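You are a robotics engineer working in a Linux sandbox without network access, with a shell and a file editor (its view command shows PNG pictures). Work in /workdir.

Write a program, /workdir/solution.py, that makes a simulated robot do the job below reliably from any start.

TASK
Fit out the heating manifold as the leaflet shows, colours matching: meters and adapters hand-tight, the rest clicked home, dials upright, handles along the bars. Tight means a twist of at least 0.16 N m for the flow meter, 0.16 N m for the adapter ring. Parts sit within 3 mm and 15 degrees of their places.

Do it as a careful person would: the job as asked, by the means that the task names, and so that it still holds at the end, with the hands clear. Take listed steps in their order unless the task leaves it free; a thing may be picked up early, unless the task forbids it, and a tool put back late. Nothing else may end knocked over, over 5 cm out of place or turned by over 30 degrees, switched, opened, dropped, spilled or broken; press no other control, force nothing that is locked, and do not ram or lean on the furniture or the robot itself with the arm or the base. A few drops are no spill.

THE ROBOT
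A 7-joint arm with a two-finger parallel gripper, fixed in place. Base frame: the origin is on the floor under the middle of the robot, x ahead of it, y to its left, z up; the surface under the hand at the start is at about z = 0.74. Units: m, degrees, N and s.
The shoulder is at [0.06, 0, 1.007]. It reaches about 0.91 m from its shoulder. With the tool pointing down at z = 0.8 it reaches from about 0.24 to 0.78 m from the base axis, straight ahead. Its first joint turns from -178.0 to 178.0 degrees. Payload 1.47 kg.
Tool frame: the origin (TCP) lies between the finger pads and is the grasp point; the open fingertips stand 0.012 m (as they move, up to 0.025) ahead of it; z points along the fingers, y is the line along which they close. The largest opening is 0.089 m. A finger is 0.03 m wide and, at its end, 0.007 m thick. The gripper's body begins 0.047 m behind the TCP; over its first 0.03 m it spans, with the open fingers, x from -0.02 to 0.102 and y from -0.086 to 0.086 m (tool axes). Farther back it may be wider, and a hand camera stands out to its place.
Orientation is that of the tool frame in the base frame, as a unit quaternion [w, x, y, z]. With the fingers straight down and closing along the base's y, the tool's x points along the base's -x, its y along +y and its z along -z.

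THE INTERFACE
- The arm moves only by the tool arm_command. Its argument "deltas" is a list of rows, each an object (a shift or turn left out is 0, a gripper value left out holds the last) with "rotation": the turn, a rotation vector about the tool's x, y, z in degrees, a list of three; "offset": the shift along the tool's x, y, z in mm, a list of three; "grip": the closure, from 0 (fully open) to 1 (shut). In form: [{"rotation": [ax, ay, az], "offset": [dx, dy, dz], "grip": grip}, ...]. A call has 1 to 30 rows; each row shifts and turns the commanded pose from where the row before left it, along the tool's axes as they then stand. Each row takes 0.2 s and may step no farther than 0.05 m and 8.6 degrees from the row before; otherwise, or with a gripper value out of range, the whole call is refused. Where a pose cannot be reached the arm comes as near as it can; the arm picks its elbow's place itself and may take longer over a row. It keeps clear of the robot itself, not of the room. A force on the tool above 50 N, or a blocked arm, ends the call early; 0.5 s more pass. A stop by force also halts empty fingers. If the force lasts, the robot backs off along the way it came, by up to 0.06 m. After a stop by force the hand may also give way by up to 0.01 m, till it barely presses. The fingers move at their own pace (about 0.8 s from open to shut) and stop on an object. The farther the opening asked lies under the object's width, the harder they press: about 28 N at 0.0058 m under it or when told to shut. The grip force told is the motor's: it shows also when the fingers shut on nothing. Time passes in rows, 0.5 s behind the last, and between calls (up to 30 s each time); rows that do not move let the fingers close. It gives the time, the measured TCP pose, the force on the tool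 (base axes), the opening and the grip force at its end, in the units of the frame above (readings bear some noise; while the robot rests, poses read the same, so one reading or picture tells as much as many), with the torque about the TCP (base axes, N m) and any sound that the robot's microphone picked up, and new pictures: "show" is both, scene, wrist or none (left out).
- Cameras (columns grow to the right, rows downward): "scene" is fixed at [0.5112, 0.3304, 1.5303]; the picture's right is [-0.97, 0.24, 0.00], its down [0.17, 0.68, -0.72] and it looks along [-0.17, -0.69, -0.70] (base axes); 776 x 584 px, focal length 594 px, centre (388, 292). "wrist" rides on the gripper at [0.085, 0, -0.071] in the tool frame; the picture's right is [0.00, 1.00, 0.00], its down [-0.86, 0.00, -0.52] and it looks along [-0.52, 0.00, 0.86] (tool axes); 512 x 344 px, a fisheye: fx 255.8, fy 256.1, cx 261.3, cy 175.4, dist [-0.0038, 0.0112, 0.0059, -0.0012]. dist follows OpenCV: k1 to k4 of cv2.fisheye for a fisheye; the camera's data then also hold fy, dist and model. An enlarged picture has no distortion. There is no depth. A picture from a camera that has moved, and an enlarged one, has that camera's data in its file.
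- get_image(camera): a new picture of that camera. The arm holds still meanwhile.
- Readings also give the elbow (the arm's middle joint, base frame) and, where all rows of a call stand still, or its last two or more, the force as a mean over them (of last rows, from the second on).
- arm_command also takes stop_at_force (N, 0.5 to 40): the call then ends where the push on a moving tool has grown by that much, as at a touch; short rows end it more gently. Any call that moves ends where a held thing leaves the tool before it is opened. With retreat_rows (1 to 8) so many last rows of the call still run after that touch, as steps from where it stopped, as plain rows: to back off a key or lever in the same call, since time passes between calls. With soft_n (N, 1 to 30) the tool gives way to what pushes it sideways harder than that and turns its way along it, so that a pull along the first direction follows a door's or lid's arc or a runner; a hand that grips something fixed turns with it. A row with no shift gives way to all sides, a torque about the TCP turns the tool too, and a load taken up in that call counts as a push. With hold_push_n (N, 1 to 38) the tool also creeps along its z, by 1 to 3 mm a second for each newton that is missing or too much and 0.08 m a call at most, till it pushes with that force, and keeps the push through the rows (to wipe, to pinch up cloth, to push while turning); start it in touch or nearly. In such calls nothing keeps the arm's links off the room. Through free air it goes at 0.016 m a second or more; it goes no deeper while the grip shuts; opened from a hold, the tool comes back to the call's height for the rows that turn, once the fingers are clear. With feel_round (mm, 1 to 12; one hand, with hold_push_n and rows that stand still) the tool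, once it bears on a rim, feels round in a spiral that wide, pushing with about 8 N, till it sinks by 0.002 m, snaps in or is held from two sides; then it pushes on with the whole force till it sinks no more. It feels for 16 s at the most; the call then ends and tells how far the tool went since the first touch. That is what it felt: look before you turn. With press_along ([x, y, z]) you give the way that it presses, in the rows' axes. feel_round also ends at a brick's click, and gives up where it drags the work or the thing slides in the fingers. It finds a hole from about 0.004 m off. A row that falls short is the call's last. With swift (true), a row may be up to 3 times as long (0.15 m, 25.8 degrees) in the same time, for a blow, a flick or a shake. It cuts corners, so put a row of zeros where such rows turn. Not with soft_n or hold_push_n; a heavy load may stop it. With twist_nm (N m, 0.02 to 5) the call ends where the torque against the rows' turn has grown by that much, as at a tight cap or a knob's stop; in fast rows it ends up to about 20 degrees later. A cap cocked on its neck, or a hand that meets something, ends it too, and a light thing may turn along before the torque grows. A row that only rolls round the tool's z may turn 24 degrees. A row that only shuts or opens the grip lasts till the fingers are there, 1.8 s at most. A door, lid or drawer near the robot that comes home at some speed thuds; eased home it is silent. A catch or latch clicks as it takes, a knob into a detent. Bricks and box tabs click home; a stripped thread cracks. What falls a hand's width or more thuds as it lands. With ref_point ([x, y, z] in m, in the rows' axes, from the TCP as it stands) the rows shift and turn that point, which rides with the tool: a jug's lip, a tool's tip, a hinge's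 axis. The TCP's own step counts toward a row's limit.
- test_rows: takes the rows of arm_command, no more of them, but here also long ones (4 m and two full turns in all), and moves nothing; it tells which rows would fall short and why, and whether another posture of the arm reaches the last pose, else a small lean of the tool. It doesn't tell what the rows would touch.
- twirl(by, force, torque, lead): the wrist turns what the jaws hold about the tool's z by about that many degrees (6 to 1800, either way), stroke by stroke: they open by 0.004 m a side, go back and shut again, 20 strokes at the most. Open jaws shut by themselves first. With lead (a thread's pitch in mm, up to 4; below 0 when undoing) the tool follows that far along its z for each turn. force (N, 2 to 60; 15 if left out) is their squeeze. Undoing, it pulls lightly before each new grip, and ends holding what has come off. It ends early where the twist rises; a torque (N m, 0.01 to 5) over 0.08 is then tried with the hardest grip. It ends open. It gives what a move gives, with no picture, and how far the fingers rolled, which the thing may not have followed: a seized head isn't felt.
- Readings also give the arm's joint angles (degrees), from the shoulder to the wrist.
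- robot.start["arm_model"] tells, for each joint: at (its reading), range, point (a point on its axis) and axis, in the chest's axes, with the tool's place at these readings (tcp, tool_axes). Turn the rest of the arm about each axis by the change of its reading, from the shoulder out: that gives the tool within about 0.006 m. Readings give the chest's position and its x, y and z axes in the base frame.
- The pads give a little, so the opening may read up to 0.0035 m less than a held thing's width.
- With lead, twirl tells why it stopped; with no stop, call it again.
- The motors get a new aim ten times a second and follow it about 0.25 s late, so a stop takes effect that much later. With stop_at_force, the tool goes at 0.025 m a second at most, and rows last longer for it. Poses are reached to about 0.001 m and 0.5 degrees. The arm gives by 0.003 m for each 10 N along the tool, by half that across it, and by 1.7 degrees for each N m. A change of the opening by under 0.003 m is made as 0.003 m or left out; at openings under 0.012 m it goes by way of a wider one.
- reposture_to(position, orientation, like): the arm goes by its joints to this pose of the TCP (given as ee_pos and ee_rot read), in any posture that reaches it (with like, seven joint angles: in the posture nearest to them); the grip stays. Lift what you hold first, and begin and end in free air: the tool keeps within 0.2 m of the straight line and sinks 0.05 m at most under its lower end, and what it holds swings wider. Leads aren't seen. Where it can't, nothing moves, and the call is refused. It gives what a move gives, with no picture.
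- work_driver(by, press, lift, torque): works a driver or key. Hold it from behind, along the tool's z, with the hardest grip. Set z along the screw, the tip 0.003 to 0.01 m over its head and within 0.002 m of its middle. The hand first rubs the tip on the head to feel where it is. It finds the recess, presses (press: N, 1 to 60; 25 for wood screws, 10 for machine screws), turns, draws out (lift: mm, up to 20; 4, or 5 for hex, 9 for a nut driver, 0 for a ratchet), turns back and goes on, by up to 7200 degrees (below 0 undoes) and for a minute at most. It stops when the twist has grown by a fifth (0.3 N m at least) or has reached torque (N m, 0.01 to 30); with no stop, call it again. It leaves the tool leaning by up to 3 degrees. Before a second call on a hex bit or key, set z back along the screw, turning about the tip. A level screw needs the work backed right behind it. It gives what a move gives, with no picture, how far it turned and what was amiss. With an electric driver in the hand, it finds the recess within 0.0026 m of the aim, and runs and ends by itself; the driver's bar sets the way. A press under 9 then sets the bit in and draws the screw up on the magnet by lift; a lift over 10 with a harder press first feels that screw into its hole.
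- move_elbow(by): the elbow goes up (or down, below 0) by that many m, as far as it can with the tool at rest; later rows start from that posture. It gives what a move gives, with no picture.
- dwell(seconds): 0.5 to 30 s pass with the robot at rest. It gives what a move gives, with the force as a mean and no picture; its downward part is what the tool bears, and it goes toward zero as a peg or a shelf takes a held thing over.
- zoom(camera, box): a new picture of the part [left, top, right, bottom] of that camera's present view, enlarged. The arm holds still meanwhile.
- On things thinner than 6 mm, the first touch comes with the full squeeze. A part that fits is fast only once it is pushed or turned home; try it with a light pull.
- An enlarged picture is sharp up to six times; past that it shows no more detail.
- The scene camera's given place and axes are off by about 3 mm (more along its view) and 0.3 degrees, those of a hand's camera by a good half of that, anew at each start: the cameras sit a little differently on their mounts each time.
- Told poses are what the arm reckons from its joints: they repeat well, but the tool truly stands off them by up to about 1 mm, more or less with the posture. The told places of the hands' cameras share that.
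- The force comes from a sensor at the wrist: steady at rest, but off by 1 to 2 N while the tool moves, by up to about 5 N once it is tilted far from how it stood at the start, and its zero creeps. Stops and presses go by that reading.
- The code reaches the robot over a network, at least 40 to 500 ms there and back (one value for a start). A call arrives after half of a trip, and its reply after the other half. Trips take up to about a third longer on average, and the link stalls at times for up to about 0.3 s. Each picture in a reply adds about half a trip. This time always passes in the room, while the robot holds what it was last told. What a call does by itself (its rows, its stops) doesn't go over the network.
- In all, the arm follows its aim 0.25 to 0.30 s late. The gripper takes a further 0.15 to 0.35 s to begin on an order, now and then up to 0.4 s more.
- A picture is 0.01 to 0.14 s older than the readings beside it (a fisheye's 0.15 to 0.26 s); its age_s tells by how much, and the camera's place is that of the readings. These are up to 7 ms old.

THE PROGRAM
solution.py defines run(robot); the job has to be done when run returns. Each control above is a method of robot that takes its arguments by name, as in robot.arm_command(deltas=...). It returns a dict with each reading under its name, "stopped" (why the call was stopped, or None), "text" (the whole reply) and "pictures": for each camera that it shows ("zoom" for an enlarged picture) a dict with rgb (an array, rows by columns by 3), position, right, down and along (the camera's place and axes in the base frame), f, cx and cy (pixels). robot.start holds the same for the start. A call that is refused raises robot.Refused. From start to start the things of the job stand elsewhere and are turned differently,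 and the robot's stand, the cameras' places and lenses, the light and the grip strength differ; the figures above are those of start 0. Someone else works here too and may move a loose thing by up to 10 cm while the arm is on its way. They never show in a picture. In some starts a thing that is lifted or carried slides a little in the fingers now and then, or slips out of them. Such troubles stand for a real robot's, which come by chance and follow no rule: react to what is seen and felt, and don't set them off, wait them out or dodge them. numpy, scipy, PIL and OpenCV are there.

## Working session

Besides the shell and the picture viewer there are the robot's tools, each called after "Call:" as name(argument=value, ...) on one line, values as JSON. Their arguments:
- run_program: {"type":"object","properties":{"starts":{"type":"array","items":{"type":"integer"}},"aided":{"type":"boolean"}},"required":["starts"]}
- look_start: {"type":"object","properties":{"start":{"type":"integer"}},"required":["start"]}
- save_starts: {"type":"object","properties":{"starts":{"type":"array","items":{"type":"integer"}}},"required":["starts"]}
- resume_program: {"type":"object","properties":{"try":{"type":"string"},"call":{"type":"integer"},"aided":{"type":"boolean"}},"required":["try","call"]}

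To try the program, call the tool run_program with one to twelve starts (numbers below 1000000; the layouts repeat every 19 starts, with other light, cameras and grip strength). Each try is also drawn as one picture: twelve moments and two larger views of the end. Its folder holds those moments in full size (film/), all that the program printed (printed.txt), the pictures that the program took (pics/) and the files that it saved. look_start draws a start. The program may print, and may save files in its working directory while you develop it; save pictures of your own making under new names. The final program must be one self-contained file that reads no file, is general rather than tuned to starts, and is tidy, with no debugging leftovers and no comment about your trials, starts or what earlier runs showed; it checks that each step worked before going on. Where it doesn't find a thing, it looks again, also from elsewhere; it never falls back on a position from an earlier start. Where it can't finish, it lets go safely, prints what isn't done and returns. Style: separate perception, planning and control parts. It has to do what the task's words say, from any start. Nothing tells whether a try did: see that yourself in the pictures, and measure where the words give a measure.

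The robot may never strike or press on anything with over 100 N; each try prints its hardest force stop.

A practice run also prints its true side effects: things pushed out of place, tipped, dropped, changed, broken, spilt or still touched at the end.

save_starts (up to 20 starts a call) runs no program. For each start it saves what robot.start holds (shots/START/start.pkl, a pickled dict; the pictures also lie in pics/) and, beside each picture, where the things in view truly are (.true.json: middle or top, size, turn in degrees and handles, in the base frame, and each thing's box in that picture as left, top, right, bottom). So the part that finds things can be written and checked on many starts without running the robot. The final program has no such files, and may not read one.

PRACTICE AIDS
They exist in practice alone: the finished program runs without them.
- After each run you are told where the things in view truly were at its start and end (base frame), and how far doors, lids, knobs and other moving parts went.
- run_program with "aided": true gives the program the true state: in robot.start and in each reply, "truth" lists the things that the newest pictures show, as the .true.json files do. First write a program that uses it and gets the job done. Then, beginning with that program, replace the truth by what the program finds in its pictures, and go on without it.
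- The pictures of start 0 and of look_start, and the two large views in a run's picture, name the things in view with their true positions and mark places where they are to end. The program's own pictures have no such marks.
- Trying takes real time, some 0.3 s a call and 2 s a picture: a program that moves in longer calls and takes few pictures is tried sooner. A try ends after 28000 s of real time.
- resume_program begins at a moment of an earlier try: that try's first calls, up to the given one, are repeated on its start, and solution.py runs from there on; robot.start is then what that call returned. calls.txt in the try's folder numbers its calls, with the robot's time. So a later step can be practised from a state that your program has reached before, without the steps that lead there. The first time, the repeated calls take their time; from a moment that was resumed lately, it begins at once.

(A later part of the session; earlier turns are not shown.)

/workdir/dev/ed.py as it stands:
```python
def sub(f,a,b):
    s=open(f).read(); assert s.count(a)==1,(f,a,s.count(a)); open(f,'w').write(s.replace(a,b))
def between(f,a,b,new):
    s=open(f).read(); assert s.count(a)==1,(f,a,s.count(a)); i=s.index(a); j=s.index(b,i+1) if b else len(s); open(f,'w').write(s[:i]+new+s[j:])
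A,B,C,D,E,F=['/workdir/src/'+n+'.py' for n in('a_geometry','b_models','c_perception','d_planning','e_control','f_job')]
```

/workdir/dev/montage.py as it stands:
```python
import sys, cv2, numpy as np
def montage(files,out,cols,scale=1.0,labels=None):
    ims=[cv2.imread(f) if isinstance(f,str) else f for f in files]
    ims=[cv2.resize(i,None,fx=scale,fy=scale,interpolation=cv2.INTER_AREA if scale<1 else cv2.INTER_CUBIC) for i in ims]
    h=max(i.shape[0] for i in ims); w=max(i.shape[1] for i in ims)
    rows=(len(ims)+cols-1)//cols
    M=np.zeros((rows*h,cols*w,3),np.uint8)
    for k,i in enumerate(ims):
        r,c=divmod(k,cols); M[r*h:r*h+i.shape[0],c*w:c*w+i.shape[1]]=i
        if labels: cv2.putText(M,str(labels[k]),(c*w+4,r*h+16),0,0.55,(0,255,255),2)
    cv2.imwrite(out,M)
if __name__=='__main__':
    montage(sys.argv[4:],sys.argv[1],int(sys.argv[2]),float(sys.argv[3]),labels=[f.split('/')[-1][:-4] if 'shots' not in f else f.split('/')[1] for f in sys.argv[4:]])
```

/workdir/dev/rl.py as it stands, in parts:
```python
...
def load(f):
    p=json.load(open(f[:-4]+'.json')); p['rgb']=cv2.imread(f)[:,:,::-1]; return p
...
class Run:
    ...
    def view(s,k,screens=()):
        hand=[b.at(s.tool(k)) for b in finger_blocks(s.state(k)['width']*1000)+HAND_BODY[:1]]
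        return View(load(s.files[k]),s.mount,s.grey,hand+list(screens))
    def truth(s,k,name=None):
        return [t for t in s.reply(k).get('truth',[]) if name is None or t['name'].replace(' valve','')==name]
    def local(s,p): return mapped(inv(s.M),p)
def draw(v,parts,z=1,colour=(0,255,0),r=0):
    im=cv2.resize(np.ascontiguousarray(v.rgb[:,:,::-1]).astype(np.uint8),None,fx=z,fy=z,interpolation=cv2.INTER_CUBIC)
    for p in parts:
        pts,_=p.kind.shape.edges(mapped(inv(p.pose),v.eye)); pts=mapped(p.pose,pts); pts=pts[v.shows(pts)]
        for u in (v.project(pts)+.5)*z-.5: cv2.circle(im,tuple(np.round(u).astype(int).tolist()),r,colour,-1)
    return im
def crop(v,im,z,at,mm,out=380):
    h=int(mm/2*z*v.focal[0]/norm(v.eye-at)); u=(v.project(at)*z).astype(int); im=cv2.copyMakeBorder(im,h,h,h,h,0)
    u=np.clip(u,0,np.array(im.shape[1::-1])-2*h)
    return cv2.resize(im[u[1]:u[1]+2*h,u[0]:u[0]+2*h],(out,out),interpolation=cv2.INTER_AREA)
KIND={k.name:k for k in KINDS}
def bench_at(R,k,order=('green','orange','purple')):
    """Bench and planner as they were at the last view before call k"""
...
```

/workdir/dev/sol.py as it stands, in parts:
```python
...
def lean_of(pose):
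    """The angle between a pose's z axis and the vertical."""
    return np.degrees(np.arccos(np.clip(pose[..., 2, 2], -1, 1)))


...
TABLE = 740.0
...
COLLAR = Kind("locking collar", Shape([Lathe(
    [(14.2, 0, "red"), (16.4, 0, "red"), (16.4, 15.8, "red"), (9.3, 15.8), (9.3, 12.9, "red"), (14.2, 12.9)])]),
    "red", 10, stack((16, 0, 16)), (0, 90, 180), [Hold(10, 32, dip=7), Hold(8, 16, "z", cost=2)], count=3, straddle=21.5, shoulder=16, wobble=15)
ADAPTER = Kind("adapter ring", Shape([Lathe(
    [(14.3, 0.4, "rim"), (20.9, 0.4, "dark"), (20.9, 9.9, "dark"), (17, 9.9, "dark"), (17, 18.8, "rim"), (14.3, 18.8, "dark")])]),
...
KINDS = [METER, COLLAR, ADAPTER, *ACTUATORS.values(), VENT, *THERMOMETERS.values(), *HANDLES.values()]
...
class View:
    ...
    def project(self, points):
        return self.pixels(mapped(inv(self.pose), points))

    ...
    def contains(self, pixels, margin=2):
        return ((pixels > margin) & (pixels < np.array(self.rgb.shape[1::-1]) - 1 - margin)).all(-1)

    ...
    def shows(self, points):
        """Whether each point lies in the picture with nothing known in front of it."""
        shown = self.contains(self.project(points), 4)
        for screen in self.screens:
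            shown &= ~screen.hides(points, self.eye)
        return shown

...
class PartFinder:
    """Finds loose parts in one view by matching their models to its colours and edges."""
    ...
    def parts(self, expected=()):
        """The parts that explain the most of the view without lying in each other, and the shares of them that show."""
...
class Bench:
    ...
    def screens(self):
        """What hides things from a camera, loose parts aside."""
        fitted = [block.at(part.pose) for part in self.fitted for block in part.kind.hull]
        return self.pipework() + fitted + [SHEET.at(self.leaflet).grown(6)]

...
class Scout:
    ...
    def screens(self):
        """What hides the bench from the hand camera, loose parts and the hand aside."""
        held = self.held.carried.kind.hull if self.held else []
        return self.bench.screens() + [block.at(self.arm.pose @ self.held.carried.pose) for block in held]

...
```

```bash
cd /workdir; tail -c +22001 src/f_job.py; echo ------; tail -c +29001 src/d_planning.py; echo -----; cat dev/rl.py dev/slip.py dev/trace.py dev/lg.sh dev/t_see.py
```

```text
  clicks, turned = self.arm.clicks, 0.0
        if seat.filled:
            turned = np.clip((seat.rest - self.held_height()) * 360 / THREAD_LEAD, 0, THREAD_TURN)
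        else:
            self.insert(seat)
            seat.filled = True
        if seat.screwed:
            self.screw(seat, turned)
        else:
            self.click(seat, clicks)
        seat.done = True
        self.rise(50)

    def recover(self, seat):
        """Gets the hand clear and empty, and looks at what has become of things."""
        self.planner.favoured = None
        place, kind = self.arm.pose[:3, 3], self.held.carried.kind if self.held else seat.kind
        self.let_go()
        if not seat.done and norm((place - seat.pose(self.bench.manifold)[:3, 3])[:2]) < 90:
            with contextlib.suppress(Setback):
                self.inspect(seat)
        self.scan(place)
        self.search_round(place, kind)

    def attempt(self, step, seat):
        """Tries a step for a seat till it works, or till there is no more hope."""
        for _ in range(self.ATTEMPTS):
            try:
                return None if seat.done else step(seat)
            except Missing as missing:
                return print(f"{seat}: {missing}")
            except Setback as setback:
                print(f"{seat}: {setback}; trying again")
                self.recover(seat)

    def bring_out(self, seat):
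        """Moves the parts for this seat into the open that the ones fitted before would shut in."""
        for _ in range(seat.kind.count):
            part = self.planner.to_be_shut_in(seat)
            if part is None:
                return
            self.make_room(part)
            self.take(min(self.bench.of_kind(part.kind) or [part], key=lambda known: norm(known.middle - part.middle)), seat)
            self.set_down(seat)

    def work(self):
        self.find_manifold()
        self.bench.seats = seats_in_order(self.read_leaflet())
        self.survey()
        for seat in {seat.kind: seat for seat in self.bench.seats}.values():
            self.attempt(self.bring_out, seat)
        for seat in 2 * self.bench.seats:
            if seat.on is None or seat.on.done:
                self.attempt(self.fit, seat)


def run(robot):
    fitter = Fitter(robot)
    try:
        fitter.work()
    except Setback as setback:
        print(f"Stopped: {setback}")
    finally:
        fitter.let_go()
    undone = [seat for seat in fitter.bench.seats if not seat.done] if fitter.bench.seats else ["the whole job"]
    for seat in undone:
        print(f"Not done: {seat}")
------
-----
"""run loader"""
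import sys,pickle,glob,json,os; sys.path.insert(0,'/workdir/dev')
from sol import *
from montage import montage
np.set_printoptions(precision=1,suppress=True,linewidth=200)
def load(f):
    p=json.load(open(f[:-4]+'.json')); p['rgb']=cv2.imread(f)[:,:,::-1]; return p
def rpose(r):
    p=shift(*1000*np.array(r['ee_pos'])); p[:3,:3]=Rotation.from_quat(np.roll(r['ee_rot'],-1)).as_matrix(); return p
class Run:
    def __init__(s,name):
        s.dir=sorted(glob.glob('/workdir/runs/'+name+'*'))[0]; s.L=pickle.load(open(s.dir+'/log.pkl','rb')); s.calls=s.L['calls']
        s.M,s.mount,s.grey=s.L['manifold'],s.L['mount'],s.L['grey']
        files=[f for f in sorted(glob.glob(s.dir+'/pics/*.png'),key=lambda f:int(os.path.basename(f).split('_')[0])) if not os.path.basename(f).startswith('000')]
        nums=[i for i,(n,kw,r) in enumerate(s.calls,1) if isinstance(r,dict) and r.get('pictures')]
        s.files=dict(zip(nums,files))
    def reply(s,k): return s.calls[k-1][2]
    def state(s,k):
        while not(isinstance(s.reply(k),dict) and 'width' in s.reply(k)): k-=1
        return s.reply(k)
    def tool(s,k): return rpose(s.state(k))
    def view(s,k,screens=()):
        hand=[b.at(s.tool(k)) for b in finger_blocks(s.state(k)['width']*1000)+HAND_BODY[:1]]
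        return View(load(s.files[k]),s.mount,s.grey,hand+list(screens))
    def truth(s,k,name=None):
        return [t for t in s.reply(k).get('truth',[]) if name is None or t['name'].replace(' valve','')==name]
    def local(s,p): return mapped(inv(s.M),p)
def draw(v,parts,z=1,colour=(0,255,0),r=0):
    im=cv2.resize(np.ascontiguousarray(v.rgb[:,:,::-1]).astype(np.uint8),None,fx=z,fy=z,interpolation=cv2.INTER_CUBIC)
    for p in parts:
        pts,_=p.kind.shape.edges(mapped(inv(p.pose),v.eye)); pts=mapped(p.pose,pts); pts=pts[v.shows(pts)]
        for u in (v.project(pts)+.5)*z-.5: cv2.circle(im,tuple(np.round(u).astype(int).tolist()),r,colour,-1)
    return im
def crop(v,im,z,at,mm,out=380):
    h=int(mm/2*z*v.focal[0]/norm(v.eye-at)); u=(v.project(at)*z).astype(int); im=cv2.copyMakeBorder(im,h,h,h,h,0)
    u=np.clip(u,0,np.array(im.shape[1::-1])-2*h)
    return cv2.resize(im[u[1]:u[1]+2*h,u[0]:u[0]+2*h],(out,out),interpolation=cv2.INTER_AREA)
KIND={k.name:k for k in KINDS}
def bench_at(R,k,order=('green','orange','purple')):
    """Bench and planner as they were at the last view before call k"""
    e=[e for e in R.L['events'] if e[0]=='view' and e[1]<=k][-1]
    b=Bench(); b.place_manifold(R.M); b.leaflet=e[5]; b.seats=seats_in_order(order)
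    for s,d in zip(b.seats,e[4]): s.done=s.filled=d
    b.loose=[Part(KIND[n],p,m) for n,p,m in e[3]]
    P=Planner(Kinematics(R.L['start']),b); P.joints=np.array(R.state(k)['joint angles'])
    return b,P
# ---- development only: opens the fingers now and then during a carry, to practise recoveries
SLIP_CHANCE=0.16
_run2=run
def run(robot):
    rng=np.random.default_rng(int(abs(robot.start['pictures']['scene']['position'][0])*1e6)%100000); st=dict(left=None,n=0)
    go,command=Scout.go,Arm.command
    def go2(s,goal,opening=None):
        if s.held and st['n']<5 and rng.random()<SLIP_CHANCE:
            st['left']=int(rng.random()*(4+norm((goal-s.arm.pose)[:3,3])/17))
        try: return go(s,goal,opening)
        finally: st['left']=None
    def command2(s,steps,opening=None,**o):
        k=st['left']
        if k is None or o: return command(s,steps,opening,**o)
        if k>=len(steps): st['left']-=len(steps); return command(s,steps,opening)
        st['left']=None; st['n']+=1
        if k>24: command(s,steps[:k-20]); steps=steps[k-20:]; k=20
        rows=[{"offset":q[:3],"rotation":q[3:]} for q in np.array(list(steps[:k+4])+[np.zeros(6)]*2,float).tolist()]
        rows[k]['grip']=float(np.clip(1-(s.opening+14)/89,0,1))
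        s.robot.say('FAKE SLIP call',len(s.robot.calls)+1)
        s.note(s.robot.arm_command(deltas=rows)); command(s,s.PAUSE,0)
        return 'the held thing left the tool (practice)'
    Scout.go,Arm.command=go2,command2
    _run2(robot)
# ---- development only: logs every call and step to log.txt / log.pkl
import pickle, time, traceback
np.set_printoptions(precision=1, suppress=True, linewidth=220)
class Tap:
    def __init__(s, robot):
        s.r=robot; s.start=robot.start; s.Refused=robot.Refused; s.calls=[]; s.f=open('log.txt','w'); s.truth=[]; s.fit=None; s.t=0; s.events=[]; s.now=[]; s.turned=0; s._print=print
    def say(s,*a): print(*a,file=s.f,flush=True)
    def local(s,p):
        b=s.fit and s.fit.bench
        return mapped(inv(b.measured),np.array(p)*1000) if b and b.measured is not None else np.array(p)*1000
    def __getattr__(s,name):
        def call(**kw):
            try: r=getattr(s.r,name)(**kw)
            except s.Refused as e:
                s.calls.append((name,kw,str(e))); s.say('   REFUSED',name,e); raise
            s.calls.append((name,kw,{k:({c:{a:b for a,b in p.items() if a!='rgb'} for c,p in v.items()} if k=='pictures' else v) for k,v in r.items() if k!='text'}))
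            s.t=r.get('time',s.t)
            s.now=r.get('truth') or []
            if r.get('pictures'): s.truth=r.get('truth') or []
            o={k:v for k,v in kw.items() if k not in('deltas','like','position','orientation','camera')}
            if 'deltas' in kw:
                o['n']=len(kw['deltas'])
                if 'grip' in kw['deltas'][0]: o['g']=round(89*(1-kw['deltas'][0]['grip']))
            if name in('zoom','get_image'): s.say('   #%d'%len(s.calls),name)
            else: s.say('   #%d t%.0f'%(len(s.calls),s.t),name[:7] if name!='arm_command' else '',' '.join('%s=%s'%(k[:5],v) for k,v in o.items()),s.local(r['ee_pos']),'F',np.array(r.get('mean force') or r['wrist_force']),'Mz',r['moment'][2],'w%.1f'%(r['width']*1000),'j7 %.0f'%r['joint angles'][6],r.get('heard') or '',(r['stopped'] or '')[:110])
            return r
        return call
    def true(s,part,truth=None):
        c=[t for t in truth or s.truth if t['name'].replace(' valve','')==part.kind.name]
        if not c: return ''
        t=min(c,key=lambda t:norm(np.array(t['centre'])*1000-part.middle))
        return 'TRUE-est %s tilt %s yaw %s(est %.0f)'%((np.array(t['centre'])*1000-part.middle)@s.fit.bench.manifold[:3,:3],t['tilt'],t['yaw'],bearing(part.pose[:3,0]))
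def _hook(owner,name,after,before=None):
    get=(lambda: owner[name]) if isinstance(owner,dict) else (lambda: getattr(owner,name)); f=get()
    def g(*a,**k):
        if before: before(*a,**k)
        r=f(*a,**k)
        if after: after(r,*a,**k)
        return r
    owner.__setitem__(name,g) if isinstance(owner,dict) else setattr(owner,name,g)
def _install(T):
    G=globals(); P=lambda p:'%s %s lean %.0f m%.2f'%(p.kind.name,T.local(p.middle/1000),lean_of(p.pose),p.match)
    _hook(Scout,'__init__',lambda r,s,*a:setattr(T,'fit',s))
    _hook(Fitter,'fit',None,lambda s,seat:T.say('SEAT',seat,'call',len(T.calls),'t',T.t))
    _hook(G,'spot_manifold',lambda r,*a:T.say('SPOT %.2f'%r[1]))
    _hook(G,'calibrate',lambda r,*a:T.say('CAL',np.round(steps_of(r[0]),2).tolist(),np.round(steps_of(r[1]),2).tolist(),'%.2f'%r[2]))
    _hook(Scout,'read_leaflet',lambda r,s:T.say('ORDER',r))
    _hook(Scout,'survey',lambda r,s,*a,**k:T.say('SURVEY',len(s.bench.loose),'call',len(T.calls),'\n      '+'\n      '.join(P(p) for p in s.bench.loose)))
    _hook(Scout,'sight',lambda r,s,p:T.say('  sight',P(r),'moved %.1f'%norm(r.middle-p.middle),T.true(r)))
    _hook(Bench,'take_in',lambda r,s,v:T.events.append(('view',len(T.calls),[(p.kind.name,p.pose,p.match) for p in r],[(p.kind.name,p.pose,p.match) for p in s.loose],[q.filled for q in s.seats],s.leaflet,T.fit.held and (T.fit.held.carried.kind.name,T.fit.held.carried.pose))))
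    _hook(Handler,'take',lambda r,s,*a:T.say('  took',s.held.hold,'tilt %.0f'%np.degrees(np.arcsin(s.held.tool[2,0])),'lean',s.held.lean,'cost %.1f'%s.held.cost,'open',s.held.opening,'call',len(T.calls)))
    _hook(Planner,'hindrance',lambda r,s,p:r and T.say('  HINDRANCE',P(r),'for',P(p)))
    _hook(Planner,'to_be_shut_in',lambda r,s,p:r and T.say('  SHUT IN',P(r)))
    def ih(r,v,p,pinch,tag):
        q=r or p
        T.say('  inhand',tag if r else '',steps_of(inv(pinch)@q.pose@inv(p.pose)@pinch) if r else '','m%.2f'%q.match,'lean %.0f'%lean_of(q.pose),T.true(q),'call',len(T.calls))
        T.events.append(('inhand',len(T.calls),p.kind.name,p.pose,q.pose,pinch,T.fit.arm.opening,tag))
    _hook(G,'as_pinched',lambda r,*a:ih(r,*a,'first'))
    _hook(G,'as_slid',lambda r,*a:ih(r,*a,'SLID'))
    Scout.look_at_held.__defaults__=(G['as_slid'],)
    _hook(G,'refit_manifold',lambda r,v,m,*a:T.say('   refit',steps_of(inv(m)@r)[:3]))
    _hook(Fitter,'insert',lambda r,s,seat:T.say('  inserted %.1f over rest'%(s.held_height()-seat.rest),T.true(Part(seat.kind,s.arm.pose@s.held.carried.pose),T.now)))
    _hook(Arm,'feel_round',None,lambda s:T.say('  FEEL at %.1f'%T.fit.held_height()))
    _hook(Fitter,'wind_back',lambda r,s,seat,a,b,t:setattr(T,'turned',t))
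    _hook(Fitter,'tighten',lambda r,s:T.say('  tighten',r,'turned %.0f'%T.turned,'Mz',s.arm.twist))
    _hook(Fitter,'push',lambda r,s,seat,f,c,k:T.say('  push',f[0],'clicked' if s.arm.clicks>c else 'NO CLICK','%.0f N'%T.calls[-1][2].get('mean force',[0,0,0])[2]))
    _hook(Fitter,'inspect',lambda r,s,seat:T.say('  INSPECT',r and (P(r),T.true(r)),'call',len(T.calls)))
    _hook(Arm,'reposture',None,lambda s,p,j:T.events.append(('repo',len(T.calls)+1,p,j,s.joints)))
    _hook(Setback,'__init__',lambda r,s,*a:T.say('SETBACK',*a,'call',len(T.calls)))
_run=run
def run(robot):
    T=Tap(robot); _install(T); t0=time.time(); G=globals(); said=[]
    G['print']=lambda *a,**k:(T._print(*a,**k) if k else said.append(' '.join(map(str,a))))
    try: _run(T)
    except Exception: traceback.print_exc(limit=-3); T.say(traceback.format_exc())
    finally:
        F=T.fit; G['print']=T._print
        pickle.dump(dict(calls=T.calls,events=T.events,start={k:v for k,v in T.start.items()},manifold=F.bench.measured,mount=F.cameras.mount,grey=F.cameras.grey),open('log.pkl','wb'))
        print('done %d/%d, setbacks %d, cpu %.0f s'%(sum(s.done for s in F.bench.seats),len(F.bench.seats),sum('again' in s for s in said),time.process_time()))
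#!/bin/bash
# lg.sh run [from to] : events only, or all lines between two call numbers
f=$(ls -d /workdir/runs/$1*| head -1)/log.txt
if [ -z "$2" ]; then grep -v '^   #' $f | grep -v '^      ' | sed -e 's/Hold(height=//; s/closing=//; s/, cost=[0-9.]*, side=[-0-9.]*)//; s/width=//; s/  */ /g' | cut -c1-150
else awk -v a=$2 -v b=$3 '/^   #/{n=substr($1,2)+0} n>=a&&n<=b' $f | sed -e 's/stopped in row/ROW/; s/the force on the tool changed.*/force/; s/; the commanded.*//; s/  */ /g' | cut -c1-170; fi
# t_see.py run:call:x,y,z[:mm] ... crops of the first picture at/after the call that shows the point
from rl import *
ims=[]
for a in sys.argv[1:]:
    n,k,p,*mm=a.split(':'); R=Run(n); at=mapped(R.M,np.array(p.split(','),float))
    for j in R.files:
        if j>=int(k) and R.calls[j-1][0]=='zoom':
            v=R.view(j)
            if v.contains(v.project(at),40) and v.shows(at[None])[0]:
                im=crop(v,draw(v,[],2),2,at,float(mm[0]) if mm else 170,400); cv2.putText(im,'%s #%d'%(n[4:],j),(5,18),0,0.6,(0,255,0),2); ims.append(im); break
while len(ims)%3: ims.append(0*ims[0])
cv2.imwrite('/workdir/view/m.png',np.vstack([np.hstack(ims[i:i+3]) for i in range(0,len(ims),3)]))
```

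```bash
cd /workdir/dev; ./lg.sh 019_start25 | grep -n -i -E "collar|SLIP|SETBACK" | head -70
```

```text
43:SEAT locking collar on the flow bar at -62 mm call 246 t 571.3
44: sight locking collar [ 66.7 121. 8. ] lean 0 m0.71 moved 1.6 TRUE-est [1.4 0.6 0. ] tilt 0 yaw 103.0(est 90)
47:FAKE SLIP call 258
48:SETBACK the held thing left the tool (practice) call 259
50:SEAT locking collar on the flow bar at -62 mm call 287 t 660.2
51: sight locking collar [ 92.8 -128.5 8. ] lean 0 m0.68 moved 0.8 TRUE-est [1. 0.1 0. ] tilt 0 yaw -127.0(est 90)
54:FAKE SLIP call 297
55:SETBACK the held thing left the tool (practice) call 298
57:SEAT locking collar on the flow bar at -62 mm call 306 t 704.7
58: sight locking collar [ -95.5 -129.2 8. ] lean 0 m0.58 moved 0.2 
61:FAKE SLIP call 316
62:SETBACK the held thing left the tool (practice) call 317
63:SEAT locking collar on the flow bar at -62 mm call 322 t 744.4
64: sight locking collar [ -86.3 -129.6 8. ] lean 0 m0.58 moved 0.5 TRUE-est [2.1 1.3 0. ] tilt 180 yaw 68.0(est 90)
70:SETBACK the locking collar does not go onto its seat call 340
73:SEAT locking collar on the flow bar at -62 mm call 357 t 831.4
74: sight locking collar [-444.7 -135. 8. ] lean 0 m0.58 moved 0.7 TRUE-est [1.6 1. 0. ] tilt 180 yaw 112.0(est 134)
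78:SETBACK the locking collar has slid in the fingers call 369
81:SEAT locking collar on the flow bar at -62 mm call 386 t 898.3
82: sight locking collar [-445.1 -135.7 8. ] lean 0 m0.58 moved 0.6 TRUE-est [1. 0.7 0. ] tilt 180 yaw 151.0(est 169)
86:SETBACK the locking collar has slid in the fingers call 398
90:SEAT locking collar on the flow bar at -62 mm call 417 t 968.0
91: sight locking collar [-445.8 -135.6 8. ] lean 0 m0.59 moved 0.5 
95:SETBACK the locking collar has slid in the fingers call 430
98:SEAT locking collar on the flow bar at -62 mm call 446 t 1038.4
99: sight locking collar [-442.9 -133.5 8. ] lean 0 m0.59 moved 2.3 
103:SETBACK the locking collar has slid in the fingers call 458
104:FAKE SLIP call 460
105:SETBACK the held thing left the tool (practice) call 461
107:SEAT locking collar on the flow bar at 0 mm call 487 t 1127.9
108: sight locking collar [-311.2 -57.2 8. ] lean 0 m0.74 moved 1.2 TRUE-est [1.1 1.1 0. ] tilt 0 yaw 52.0(est 90)
116:SEAT locking collar on the flow bar at 62 mm call 511 t 1195.2
117: sight locking collar [374.7 44.7 8. ] lean 0 m0.73 moved 0.4 TRUE-est [ 2.3 -0.4 0. ] tilt 0 yaw 10.0(est 90)
121: sight locking collar [ 289.1 -224.8 8. ] lean 0 m0.75 moved 0.5 TRUE-est [ 1.6 -0.9 0. ] tilt 0 yaw 50.0(est 130)
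124:FAKE SLIP call 540
125:SETBACK the held thing left the tool (practice) call 541
127:SEAT locking collar on the flow bar at 62 mm call 549 t 1273.0
128: sight locking collar [184.2 -9.7 16. ] lean 90 m0.70 moved 0.4 TRUE-est [2.7 0.1 0. ] tilt 90 yaw 135.0(est 135)
129:SETBACK the hand met something on its way down to the locking collar call 555
130:SEAT locking collar on the flow bar at 62 mm call 560 t 1306.3
131:SETBACK there is no way to grasp the locking collar call 560
132:SEAT locking collar on the flow bar at 62 mm call 564 t 1316.5
133: sight locking collar [184.9 -9.1 16. ] lean 90 m0.69 moved 1.2 TRUE-est [ 2.1 -0.5 0. ] tilt 90 yaw 135.0(est 136)
134:SETBACK the hand met something on its way down to the locking collar call 570
135:SEAT locking collar on the flow bar at 62 mm call 575 t 1351.5
136:SETBACK there is no way to grasp the locking collar call 575
137:SEAT locking collar on the flow bar at 62 mm call 579 t 1361.8
138:SETBACK there is no way to grasp the locking collar call 579
139:SEAT locking collar on the flow bar at 62 mm call 583 t 1374.0
140:SETBACK there is no way to grasp the locking collar call 583
141:SEAT locking collar on the flow bar at 62 mm call 587 t 1385.7
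142: sight locking collar [184.2 -9.8 16. ] lean 90 m0.70 moved 0.9 TRUE-est [2.7 0.2 0. ] tilt 90 yaw 135.0(est 135)
147: sight locking collar [-430.9 -138.6 16. ] lean 90 m0.62 moved 15.1 TRUE-est [ 0.7 -0.4 1. ] tilt 90 yaw 75.0(est -105)
148: sight locking collar [-431.1 -138.3 16. ] lean 90 m0.77 moved 0.3 TRUE-est [ 0.9 -0.6 1. ] tilt 90 yaw 75.0(est -105)
152: sight locking collar [-444.7 -151. 8. ] lean 0 m0.72 moved 0.6 TRUE-est [1.5 1.1 0. ] tilt 0 yaw 95.0(est 90)
285:SEAT locking collar on the flow bar at -62 mm call 1203 t 2737.2
286:SETBACK there is no way to grasp the locking collar call 1203
287:SEAT locking collar on the flow bar at -62 mm call 1208 t 2746.2
288:SETBACK there is no way to grasp the locking collar call 1208
289:SEAT locking collar on the flow bar at -62 mm call 1212 t 2754.5
290:SETBACK there is no way to grasp the locking collar call 1212
291:SEAT locking collar on the flow bar at -62 mm call 1216 t 2763.0
292:SETBACK there is no way to grasp the locking collar call 1216
293:SEAT locking collar on the flow bar at -62 mm call 1220 t 2771.5
294:SETBACK there is no way to grasp the locking collar call 1220
295:SEAT locking collar on the flow bar at -62 mm call 1224 t 2779.9
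296:SETBACK there is no way to grasp the locking collar call 1224
297:SEAT locking collar on the flow bar at -62 mm call 1229 t 2790.1
298:SETBACK there is no way to grasp the locking collar call 1229
299:SEAT locking collar on the flow bar at -62 mm call 1234 t 2800.7
```

```bash
cd /workdir/dev; ./lg.sh 019_start36 | grep -n -i -E "collar|SLIP|SETBACK" | head -50; ls /workdir/runs /workdir/shots | head -120 | tr '\n' ' '
```

```text
11:FAKE SLIP call 70
12:SETBACK the held thing left the tool (practice) call 71
60:SEAT locking collar on the flow bar at -62 mm call 311 t 740.5
61: sight locking collar [146.9 132.6 8. ] lean 0 m0.74 moved 0.9 TRUE-est [-0.4 -0.7 0. ] tilt 0 yaw -116.0(est 90)
64:SETBACK stopped in row 9: the held thing left the tool call 323
65:SEAT locking collar on the flow bar at -62 mm call 327 t 775.5
66: sight locking collar [ 60. 129.8 8. ] lean 0 m0.72 moved 0.4 TRUE-est [ 0.5 -1.1 -0. ] tilt 0 yaw -87.0(est 90)
69:FAKE SLIP call 337
70:SETBACK the held thing left the tool (practice) call 338
72:SEAT locking collar on the flow bar at -62 mm call 345 t 814.4
73: sight locking collar [ 70.7 129.7 8. ] lean 0 m0.56 moved 0.7 TRUE-est [-0.2 -1. 0. ] tilt 180 yaw 36.0(est 90)
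79:SETBACK the locking collar does not go onto its seat call 363
82:SEAT locking collar on the flow bar at -62 mm call 380 t 897.3
83: sight locking collar [-204.6 -180.1 8. ] lean 0 m0.58 moved 0.6 TRUE-est [ 0.6 -0.6 0. ] tilt 180 yaw 50.0(est 90)
89:SETBACK the locking collar does not go onto its seat call 398
92:SEAT locking collar on the flow bar at -62 mm call 415 t 988.2
93: sight locking collar [-205.8 -180. 8. ] lean 0 m0.58 moved 0.5 TRUE-est [-0.1 -0.7 0. ] tilt 180 yaw 45.0(est 90)
96:FAKE SLIP call 425
97:SETBACK the held thing left the tool (practice) call 426
99:SEAT locking collar on the flow bar at -62 mm call 434 t 1030.1
100: sight locking collar [-135.6 -8.2 18.5] lean 0 m0.72 moved 0.2 TRUE-est [ 0.3 -0.4 1.6] tilt 180 yaw 119.0(est 90)
104:SETBACK the locking collar has slid in the fingers call 450
107:SEAT locking collar on the flow bar at -62 mm call 466 t 1109.8
108: sight locking collar [-206.5 -179.5 8. ] lean 0 m0.57 moved 1.7 TRUE-est [-0.5 -1.2 0. ] tilt 180 yaw 105.0(est 90)
114:SETBACK the locking collar does not go onto its seat call 484
117:SEAT locking collar on the flow bar at -62 mm call 501 t 1192.6
118: sight locking collar [299.2 -5.9 8. ] lean 0 m0.77 moved 0.6 TRUE-est [-0.5 -1. 0. ] tilt 0 yaw 129.0(est 90)
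126:SEAT locking collar on the flow bar at 0 mm call 532 t 1266.8
127: sight locking collar [ 217.9 -209.8 8. ] lean 0 m0.75 moved 1.4 TRUE-est [ 0.2 -0.2 0. ] tilt 0 yaw -22.0(est 90)
130:FAKE SLIP call 542
131:SETBACK the held thing left the tool (practice) call 543
132:SEAT locking collar on the flow bar at 0 mm call 548 t 1303.5
133: sight locking collar [ 230.9 -161.6 8. ] lean 0 m0.75 moved 0.2 TRUE-est [ 0. -0.4 0. ] tilt 0 yaw 1.0(est 90)
136:FAKE SLIP call 558
137:SETBACK the held thing left the tool (practice) call 559
138:SEAT locking collar on the flow bar at 0 mm call 564 t 1340.6
139: sight locking collar [-206. -180.7 8. ] lean 180 m0.65 moved 1.2 TRUE-est [-0. -0.1 0. ] tilt 180 yaw 79.0(est 90)
143: sight locking collar [-206.1 -180. 8. ] lean 180 m0.68 moved 0.5 TRUE-est [0.1 0.3 0. ] tilt 180 yaw 64.0(est 75)
147: sight locking collar [-205.2 -179.8 8. ] lean 180 m0.70 moved 0.3 
151: sight locking collar [-204.8 -179.6 8. ] lean 180 m0.70 moved 0.1 
155: sight locking collar [-205.3 -179.8 8. ] lean 180 m0.70 moved 0.6 
159: sight locking collar [-205.3 -178.2 8. ] lean 180 m0.69 moved 2.0 TRUE-est [ 0.3 -0.5 0. ] tilt 180 yaw 39.0(est 49)
163:SETBACK the locking collar does not come to stand call 671
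164:SEAT locking collar on the flow bar at 0 mm call 676 t 1569.4
165: sight locking collar [-205.6 -179.3 8. ] lean 180 m0.69 moved 1.1 TRUE-est [ 0.6 -0.5 0. ] tilt 180 yaw 35.0(est 44)
169: sight locking collar [-204.8 -179.3 8. ] lean 180 m0.70 moved 0.5 
173: sight locking collar [-204.5 -179.9 8. ] lean 180 m0.70 moved 0.4 TRUE-est [ 0.5 -0.8 0. ] tilt 180 yaw 29.0(est 40)
177: sight locking collar [-205.6 -179.9 8. ] lean 180 m0.69 moved 0.1 TRUE-est [ 0.6 -0.8 0. ] tilt 180 yaw 19.0(est 30)
181: sight locking collar [-204.2 -179.8 8. ] lean 180 m0.69 moved 0.5 
185: sight locking collar [-205.3 -178.9 8. ] lean 180 m0.69 moved 0.5 TRUE-est [ 0.3 -0.8 0. ] tilt 180 yaw 20.0(est 30)
/workdir/runs: 002_start0 003_start0 004_start0 005_start0 006_start0 007_start0 008_start0 009_start0 010_start0 011_start0 012_start0 012_start1 012_start2 013_start10 013_start11 013_start12 013_start13 013_start14 013_start3 013_start4 013_start5 013_start6 013_start7 013_start8 013_start9 014_start15 014_start16 014_start17 014_start18 015_start0 015_start1 015_start5 015_start7 016_start1 017_start2 017_start3 017_start4 017_start6 017_start8 017_start9 018_start0 018_start1 018_start10 018_start11 018_start12 018_start13 018_start14 018_start15 018_start16 018_start17 018_start5 018_start7 019_start18 019_start20 019_start21 019_start22 019_start23 019_start24 019_start25 019_start26 019_start27 019_start28 019_start29 019_start36  /workdir/shots: 0 1 10 11 12 13 14 15 16 17 18 2 3 4 5 6 7 8 9 
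```

```bash
cd /workdir/dev; ./lg.sh 019_start36 | sed -n 138,150p; ./lg.sh 019_start25 | sed -n 142,156p; python3 t_see.py 019_start25:250:66.7,121,8:60 019_start25:325:-86,-129,8:60 019_start25:360:-444,-135,8:60  019_start36:348:70,129,8:60 019_start36:567:-206,-180,8:60 019_start36:504:299,-5,8:60
```

```text
SEAT locking collar on the flow bar at 0 mm call 564 t 1340.6
 sight locking collar [-206. -180.7 8. ] lean 180 m0.65 moved 1.2 TRUE-est [-0. -0.1 0. ] tilt 180 yaw 79.0(est 90)
 inhand first [ 0.5 0.4 -0. 0. -0. -0. ] m0.80 lean 180 TRUE-est [ 0.2 0.4 -0. ] tilt 180 yaw 79.0(est 90) call 572
 took 10, 32, 'across', dip=7 tilt 0 lean 180 cost 13.5 open 48 call 572
 inhand m1.00 lean 180 TRUE-est [ 0. 0.3 -0. ] tilt 180 yaw 64.0(est 75) call 576
 sight locking collar [-206.1 -180. 8. ] lean 180 m0.68 moved 0.5 TRUE-est [0.1 0.3 0. ] tilt 180 yaw 64.0(est 75)
 inhand first [ 0.5 0.4 0. 0. 0. -0. ] m0.83 lean 180 TRUE-est [0.7 0.5 0. ] tilt 180 yaw 64.0(est 75) call 590
 took 10, 32, 'across', dip=7 tilt 0 lean 180 cost 13.5 open 48 call 590
 inhand m1.00 lean 180 TRUE-est [-0.1 0.1 -0.4] tilt 180 yaw 49.0(est 59) call 594
 sight locking collar [-205.2 -179.8 8. ] lean 180 m0.70 moved 0.3 
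 inhand first [ 0.3 0.6 0.1 0. -0. -0. ] m0.82 lean 180 TRUE-est [1.1 0.3 0.1] tilt 180 yaw 49.0(est 59) call 608
 took 10, 32, 'across', dip=7 tilt 0 lean 180 cost 13.5 open 48 call 608
 inhand m1.00 lean 180 TRUE-est [ 0.6 -0.2 0.4] tilt 180 yaw 34.0(est 44) call 612
 sight locking collar [184.2 -9.8 16. ] lean 90 m0.70 moved 0.9 TRUE-est [2.7 0.2 0. ] tilt 90 yaw 135.0(est 135)
 inhand first [ 0.6 -0.5 -0. -0. 0. 0. ] m0.64 lean 90 TRUE-est [2.4 0.7 0.2] tilt 90 yaw 135.0(est 135) call 595
 took 8, 16, 'z', dip=9.0 tilt -20 lean 90 cost 37.2 open 22 call 595
 inhand SLID [ 1.5 0.1 0.1 -0. -12. 0.2] m0.88 lean 90 TRUE-est [0.3 0.7 0.5] tilt 90 yaw -103.0(est -105) call 600
 inhand m1.00 lean 90 TRUE-est [0.6 0.8 0.7] tilt 90 yaw -107.0(est -105) call 603
 sight locking collar [-430.9 -138.6 16. ] lean 90 m0.62 moved 15.1 TRUE-est [ 0.7 -0.4 1. ] tilt 90 yaw 75.0(est -105)
 sight locking collar [-431.1 -138.3 16. ] lean 90 m0.77 moved 0.3 TRUE-est [ 0.9 -0.6 1. ] tilt 90 yaw 75.0(est -105)
 inhand first [-0.2 0.6 -0.1 0. 0. 0. ] m0.86 lean 90 TRUE-est [ 1. -0.1 -0.2] tilt 90 yaw 75.0(est -105) call 621
 took 10, 32, 'across', dip=7 tilt -36 lean 0 cost 6.2 open 48 call 621
 inhand m1.00 lean 7 TRUE-est [ 1.7 0.8 -1.4] tilt 7 yaw 94.0(est -135) call 625
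 sight locking collar [-444.7 -151. 8. ] lean 0 m0.72 moved 0.6 TRUE-est [1.5 1.1 0. ] tilt 0 yaw 95.0(est 90)
 inhand first [-0.4 0.5 -0. 0. 0. -0. ] m0.95 lean 0 TRUE-est [ 0.8 0.5 -0. ] tilt 0 yaw 94.0(est 90) call 639
 took 10, 32, 'across', dip=7 tilt 0 lean None cost -1.5 open 48 call 639
 inhand m1.00 lean 0 TRUE-est [ 0.8 -0.9 -0.2] tilt 0 yaw -5.0(est -10) call 644
 refit [-0.5 0. 0.1]
```

View /workdir/view/m.png

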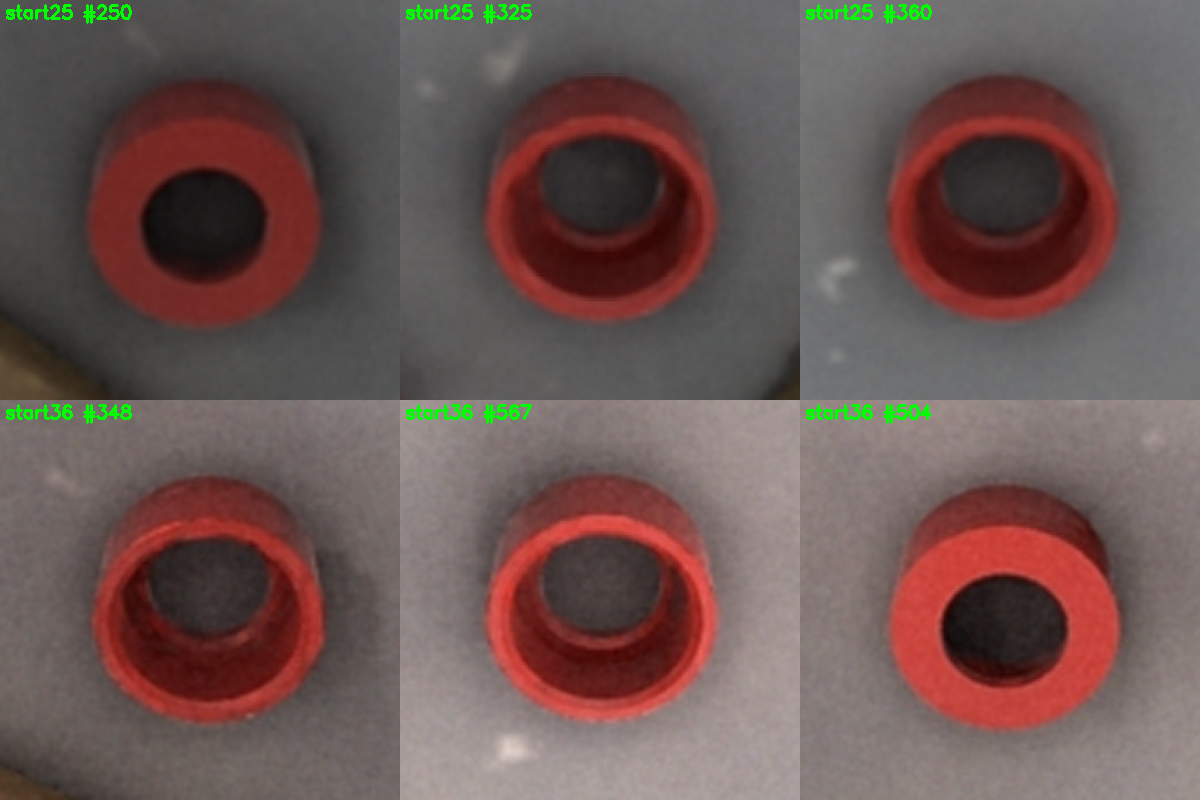

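```bash
cd /workdir/dev; cat > t_flip.py <<'EOF'
# loose collars/adapters that are not upright (and some upright): does the finder get the lean?
from rl import *
import sol
rng=np.random.default_rng(0)
cache='/workdir/dev/flipset.pkl'
if not os.path.exists(cache):
    S=[]
    for d in sorted(glob.glob('/workdir/runs/01[789]*')):
        name=os.path.basename(d)
        try: R=Run(name+'/' if 0 else name)
        except Exception as e: continue
        if R.dir!=d or R.M is None: continue
        seen={}
        for e in R.L['events']:
            if e[0]!='view' or e[1] not in R.files or len(e)<7 or e[6]: continue
            k=e[1]
            for t in R.truth(k):
                n=t['name'].replace(' valve','')
                if n not in('locking collar','adapter ring'): continue
                c=np.array(t['centre'])*1000
                if c[2]>TABLE+40 or c[2]<TABLE: continue
                key=(n,tuple(np.round(c/15)),round(t['tilt']/20))
                if t['tilt']<20 and rng.random()>0.02: continue
                if seen.get(key,0)>=3: continue
                v=R.view(k)
                if not v.contains(v.project(c),30): continue
                seen[key]=seen.get(key,0)+1
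                S.append((name,k,n,c,t['tilt']))
    pickle.dump(S,open(cache,'wb'))
S=pickle.load(open(cache,'rb')); print(len(S))
R=None; bad=[]; ok=0; ims=[]
for name,k,n,c,tilt in S:
    if R is None or not R.dir.endswith(name): R=Run(name)
    b,_=bench_at(R,k); v=R.view(k,b.screens())
    F=PartFinder(v,R.M); kind=KIND[n]
    s0=F.seeds; F.seeds=lambda kd:(lambda p:p[norm(p-c[:2],axis=1)<30])(s0(kd))
    sol.KINDS[:]=[kind]
    f=[(p,sh) for p,sh in F.parts() if norm(p.middle-c)<20]
    sol.KINDS[:]=list(KIND.values())
    p=f[0][0] if f else None
    good=p is not None and abs(lean_of(p.pose)-tilt)<15 and norm(p.middle-c)<4
    if good: ok+=1
    if not good or (30<tilt<150 and 'all' in sys.argv):
        print('ok ' if good else 'BAD',name,k,n,R.local(c),'tilt',tilt,'dist %.0f'%norm(c-v.eye),'shows',v.shows(c[None])[0],p and ('lean %.0f m%.2f err %.1f share %.2f'%(lean_of(p.pose),p.match,norm(p.middle-c),f[0][1])))
        if v.shows(c[None])[0] or p:
            im=crop(v,draw(v,[p] if p else [],2),2,c,70,200); cv2.putText(im,'%s #%d'%(name[1:3]+name[9:],k),(3,14),0,0.5,(0,255,255),1); ims.append(im)
print(ok,len(S))
while len(ims)%7: ims.append(0*ims[0])
cv2.imwrite('/workdir/view/m.png',np.vstack([np.hstack(ims[i:i+7]) for i in range(0,len(ims),7)]))
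EOF
python3 -c "import build"; time python3 t_flip.py
```

```text
71
BAD 018_start1 1521 locking collar [256.5 383.3  17. ] tilt 90 dist 339 shows True None
BAD 018_start12 294 adapter ring [ 116.4 -149.4    8.9] tilt 0 dist 297 shows False None
BAD 019_start18 451 locking collar [370.4  19.6  12.9] tilt 20 dist 422 shows True lean 0 m0.67 err 5.2 share 1.00
BAD 019_start18 454 locking collar [370.4  19.6  12.9] tilt 20 dist 185 shows True lean 0 m0.65 err 6.0 share 1.00
BAD 019_start25 322 locking collar [ -84.2 -128.3    8. ] tilt 180 dist 330 shows True lean 0 m0.65 err 2.8 share 1.00
BAD 019_start25 325 locking collar [ -84.2 -128.3    8. ] tilt 180 dist 190 shows True lean 0 m0.58 err 2.5 share 1.00
BAD 019_start25 360 locking collar [-443.2 -134.     8. ] tilt 180 dist 188 shows True lean 0 m0.58 err 1.8 share 1.00
BAD 019_start25 389 locking collar [-444.2 -135.     8. ] tilt 180 dist 189 shows True lean 0 m0.58 err 1.2 share 1.00
BAD 019_start25 613 locking collar [-570.8  268.2   17. ] tilt 90 dist 542 shows False None
BAD 019_start25 616 locking collar [-570.8  268.2   17. ] tilt 90 dist 548 shows False None
BAD 019_start27 340 adapter ring [462.7  40.9   8.8] tilt 0 dist 295 shows False None
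BAD 019_start27 483 adapter ring [-4.3 12.  20.8] tilt 180 dist 411 shows True None
BAD 019_start27 486 adapter ring [-4.3 12.  20.8] tilt 180 dist 413 shows False None
BAD 019_start36 345 locking collar [ 70.5 128.8   8. ] tilt 180 dist 356 shows True lean 0 m0.53 err 0.6 share 1.00
BAD 019_start36 348 locking collar [ 70.5 128.8   8. ] tilt 180 dist 188 shows True lean 0 m0.56 err 1.0 share 1.00
BAD 019_start36 383 locking collar [-204.  -180.7    8. ] tilt 180 dist 187 shows True lean 0 m0.58 err 0.9 share 1.00
BAD 019_start36 418 locking collar [-206.  -180.7    8. ] tilt 180 dist 189 shows True lean 0 m0.58 err 0.7 share 1.00
BAD 019_start36 434 locking collar [-135.3   -8.6   20. ] tilt 180 dist 314 shows True lean 0 m0.55 err 1.7 share 0.99
BAD 019_start36 437 locking collar [-135.3   -8.6   20. ] tilt 180 dist 189 shows True lean 0 m0.60 err 2.3 share 0.43
BAD 019_start36 441 locking collar [-135.3   -8.6   20. ] tilt 180 dist 307 shows True lean 0 m0.65 err 1.6 share 1.00
BAD 019_start36 469 locking collar [-207.  -180.7    8. ] tilt 180 dist 188 shows True lean 0 m0.57 err 1.3 share 1.00
BAD 019_start36 900 locking collar [-208.  -187.7    8. ] tilt 180 dist 319 shows True lean 0 m0.73 err 1.2 share 1.00
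BAD 019_start36 903 locking collar [-208.  -187.7    8. ] tilt 180 dist 187 shows True lean 0 m0.59 err 1.1 share 1.00
BAD 019_start36 942 locking collar [337.7 -16.8   8. ] tilt 180 dist 188 shows True lean 0 m0.59 err 0.4 share 1.00
BAD 019_start36 977 locking collar [334.7 -15.8   8. ] tilt 180 dist 188 shows True lean 0 m0.60 err 0.9 share 1.00
BAD 019_start36 1048 locking collar [335.7 -15.8   8. ] tilt 180 dist 188 shows True lean 0 m0.59 err 0.9 share 1.00
BAD 019_start36 1083 locking collar [333.7 -14.8   8. ] tilt 180 dist 187 shows True lean 0 m0.58 err 0.3 share 1.00
44 71
real	0m44.780s
user	1m7.157s
sys	0m0.536s
```

```bash
cd /workdir/dev; python3 - <<'EOF'
from ed import *
sub(B,'(9.3, 15.8), (9.3, 12.9, "red"), (14.2, 12.9)])]),','(9.3, 15.8, "red"), (9.3, 12.9, "red"), (14.2, 12.9, "red")])]),')
EOF
python3 -c "import build"; time python3 t_flip.py all | cut -c1-140
```

```text
71
BAD 018_start1 1521 locking collar [256.5 383.3  17. ] tilt 90 dist 339 shows True None
ok  018_start11 309 locking collar [ 239.9 -125.4   17.2] tilt 90 dist 317 shows True lean 90 m0.57 err 1.1 share 1.00
ok  018_start11 312 locking collar [ 239.9 -125.4   17.2] tilt 90 dist 254 shows True lean 90 m0.55 err 1.2 share 1.00
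ok  018_start11 338 locking collar [ 239.9 -125.4   17.2] tilt 90 dist 163 shows True lean 90 m0.59 err 1.0 share 1.00
BAD 018_start12 294 adapter ring [ 116.4 -149.4    8.9] tilt 0 dist 297 shows False None
BAD 019_start18 451 locking collar [370.4  19.6  12.9] tilt 20 dist 422 shows True lean 0 m0.66 err 5.2 share 1.00
BAD 019_start18 454 locking collar [370.4  19.6  12.9] tilt 20 dist 185 shows True lean 0 m0.65 err 6.0 share 1.00
ok  019_start25 287 locking collar [-570.8  268.2   17. ] tilt 90 dist 473 shows True lean 90 m0.48 err 2.6 share 1.00
BAD 019_start25 322 locking collar [ -84.2 -128.3    8. ] tilt 180 dist 330 shows True lean 0 m0.65 err 2.8 share 1.00
ok  019_start25 549 locking collar [186.9  -9.6  16. ] tilt 90 dist 328 shows True lean 90 m0.54 err 2.4 share 1.00
ok  019_start25 552 locking collar [186.9  -9.6  16. ] tilt 90 dist 169 shows True lean 90 m0.57 err 2.7 share 1.00
ok  019_start25 560 locking collar [186.9  -9.6  16. ] tilt 90 dist 311 shows True lean 90 m0.59 err 2.3 share 1.00
ok  019_start25 613 locking collar [-430.2 -139.    17. ] tilt 90 dist 161 shows True lean 90 m0.62 err 1.3 share 1.00
BAD 019_start25 613 locking collar [-570.8  268.2   17. ] tilt 90 dist 542 shows False None
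ok  019_start25 616 locking collar [-430.2 -139.    17. ] tilt 90 dist 160 shows True lean 90 m0.61 err 1.5 share 1.00
BAD 019_start25 616 locking collar [-570.8  268.2   17. ] tilt 90 dist 548 shows False None
BAD 019_start27 340 adapter ring [462.7  40.9   8.8] tilt 0 dist 295 shows False None
BAD 019_start27 483 adapter ring [-4.3 12.  20.8] tilt 180 dist 411 shows True None
BAD 019_start27 486 adapter ring [-4.3 12.  20.8] tilt 180 dist 413 shows False None
BAD 019_start36 345 locking collar [ 70.5 128.8   8. ] tilt 180 dist 356 shows True lean 0 m0.54 err 0.6 share 1.00
BAD 019_start36 434 locking collar [-135.3   -8.6   20. ] tilt 180 dist 314 shows True lean 0 m0.55 err 1.7 share 0.99
BAD 019_start36 437 locking collar [-135.3   -8.6   20. ] tilt 180 dist 189 shows True lean 0 m0.60 err 1.6 share 0.46
BAD 019_start36 441 locking collar [-135.3   -8.6   20. ] tilt 180 dist 307 shows True lean 0 m0.65 err 1.6 share 1.00
BAD 019_start36 900 locking collar [-208.  -187.7    8. ] tilt 180 dist 319 shows True lean 0 m0.73 err 1.2 share 1.00
56 71
real	0m37.545s
user	1m0.285s
sys	0m0.316s
```

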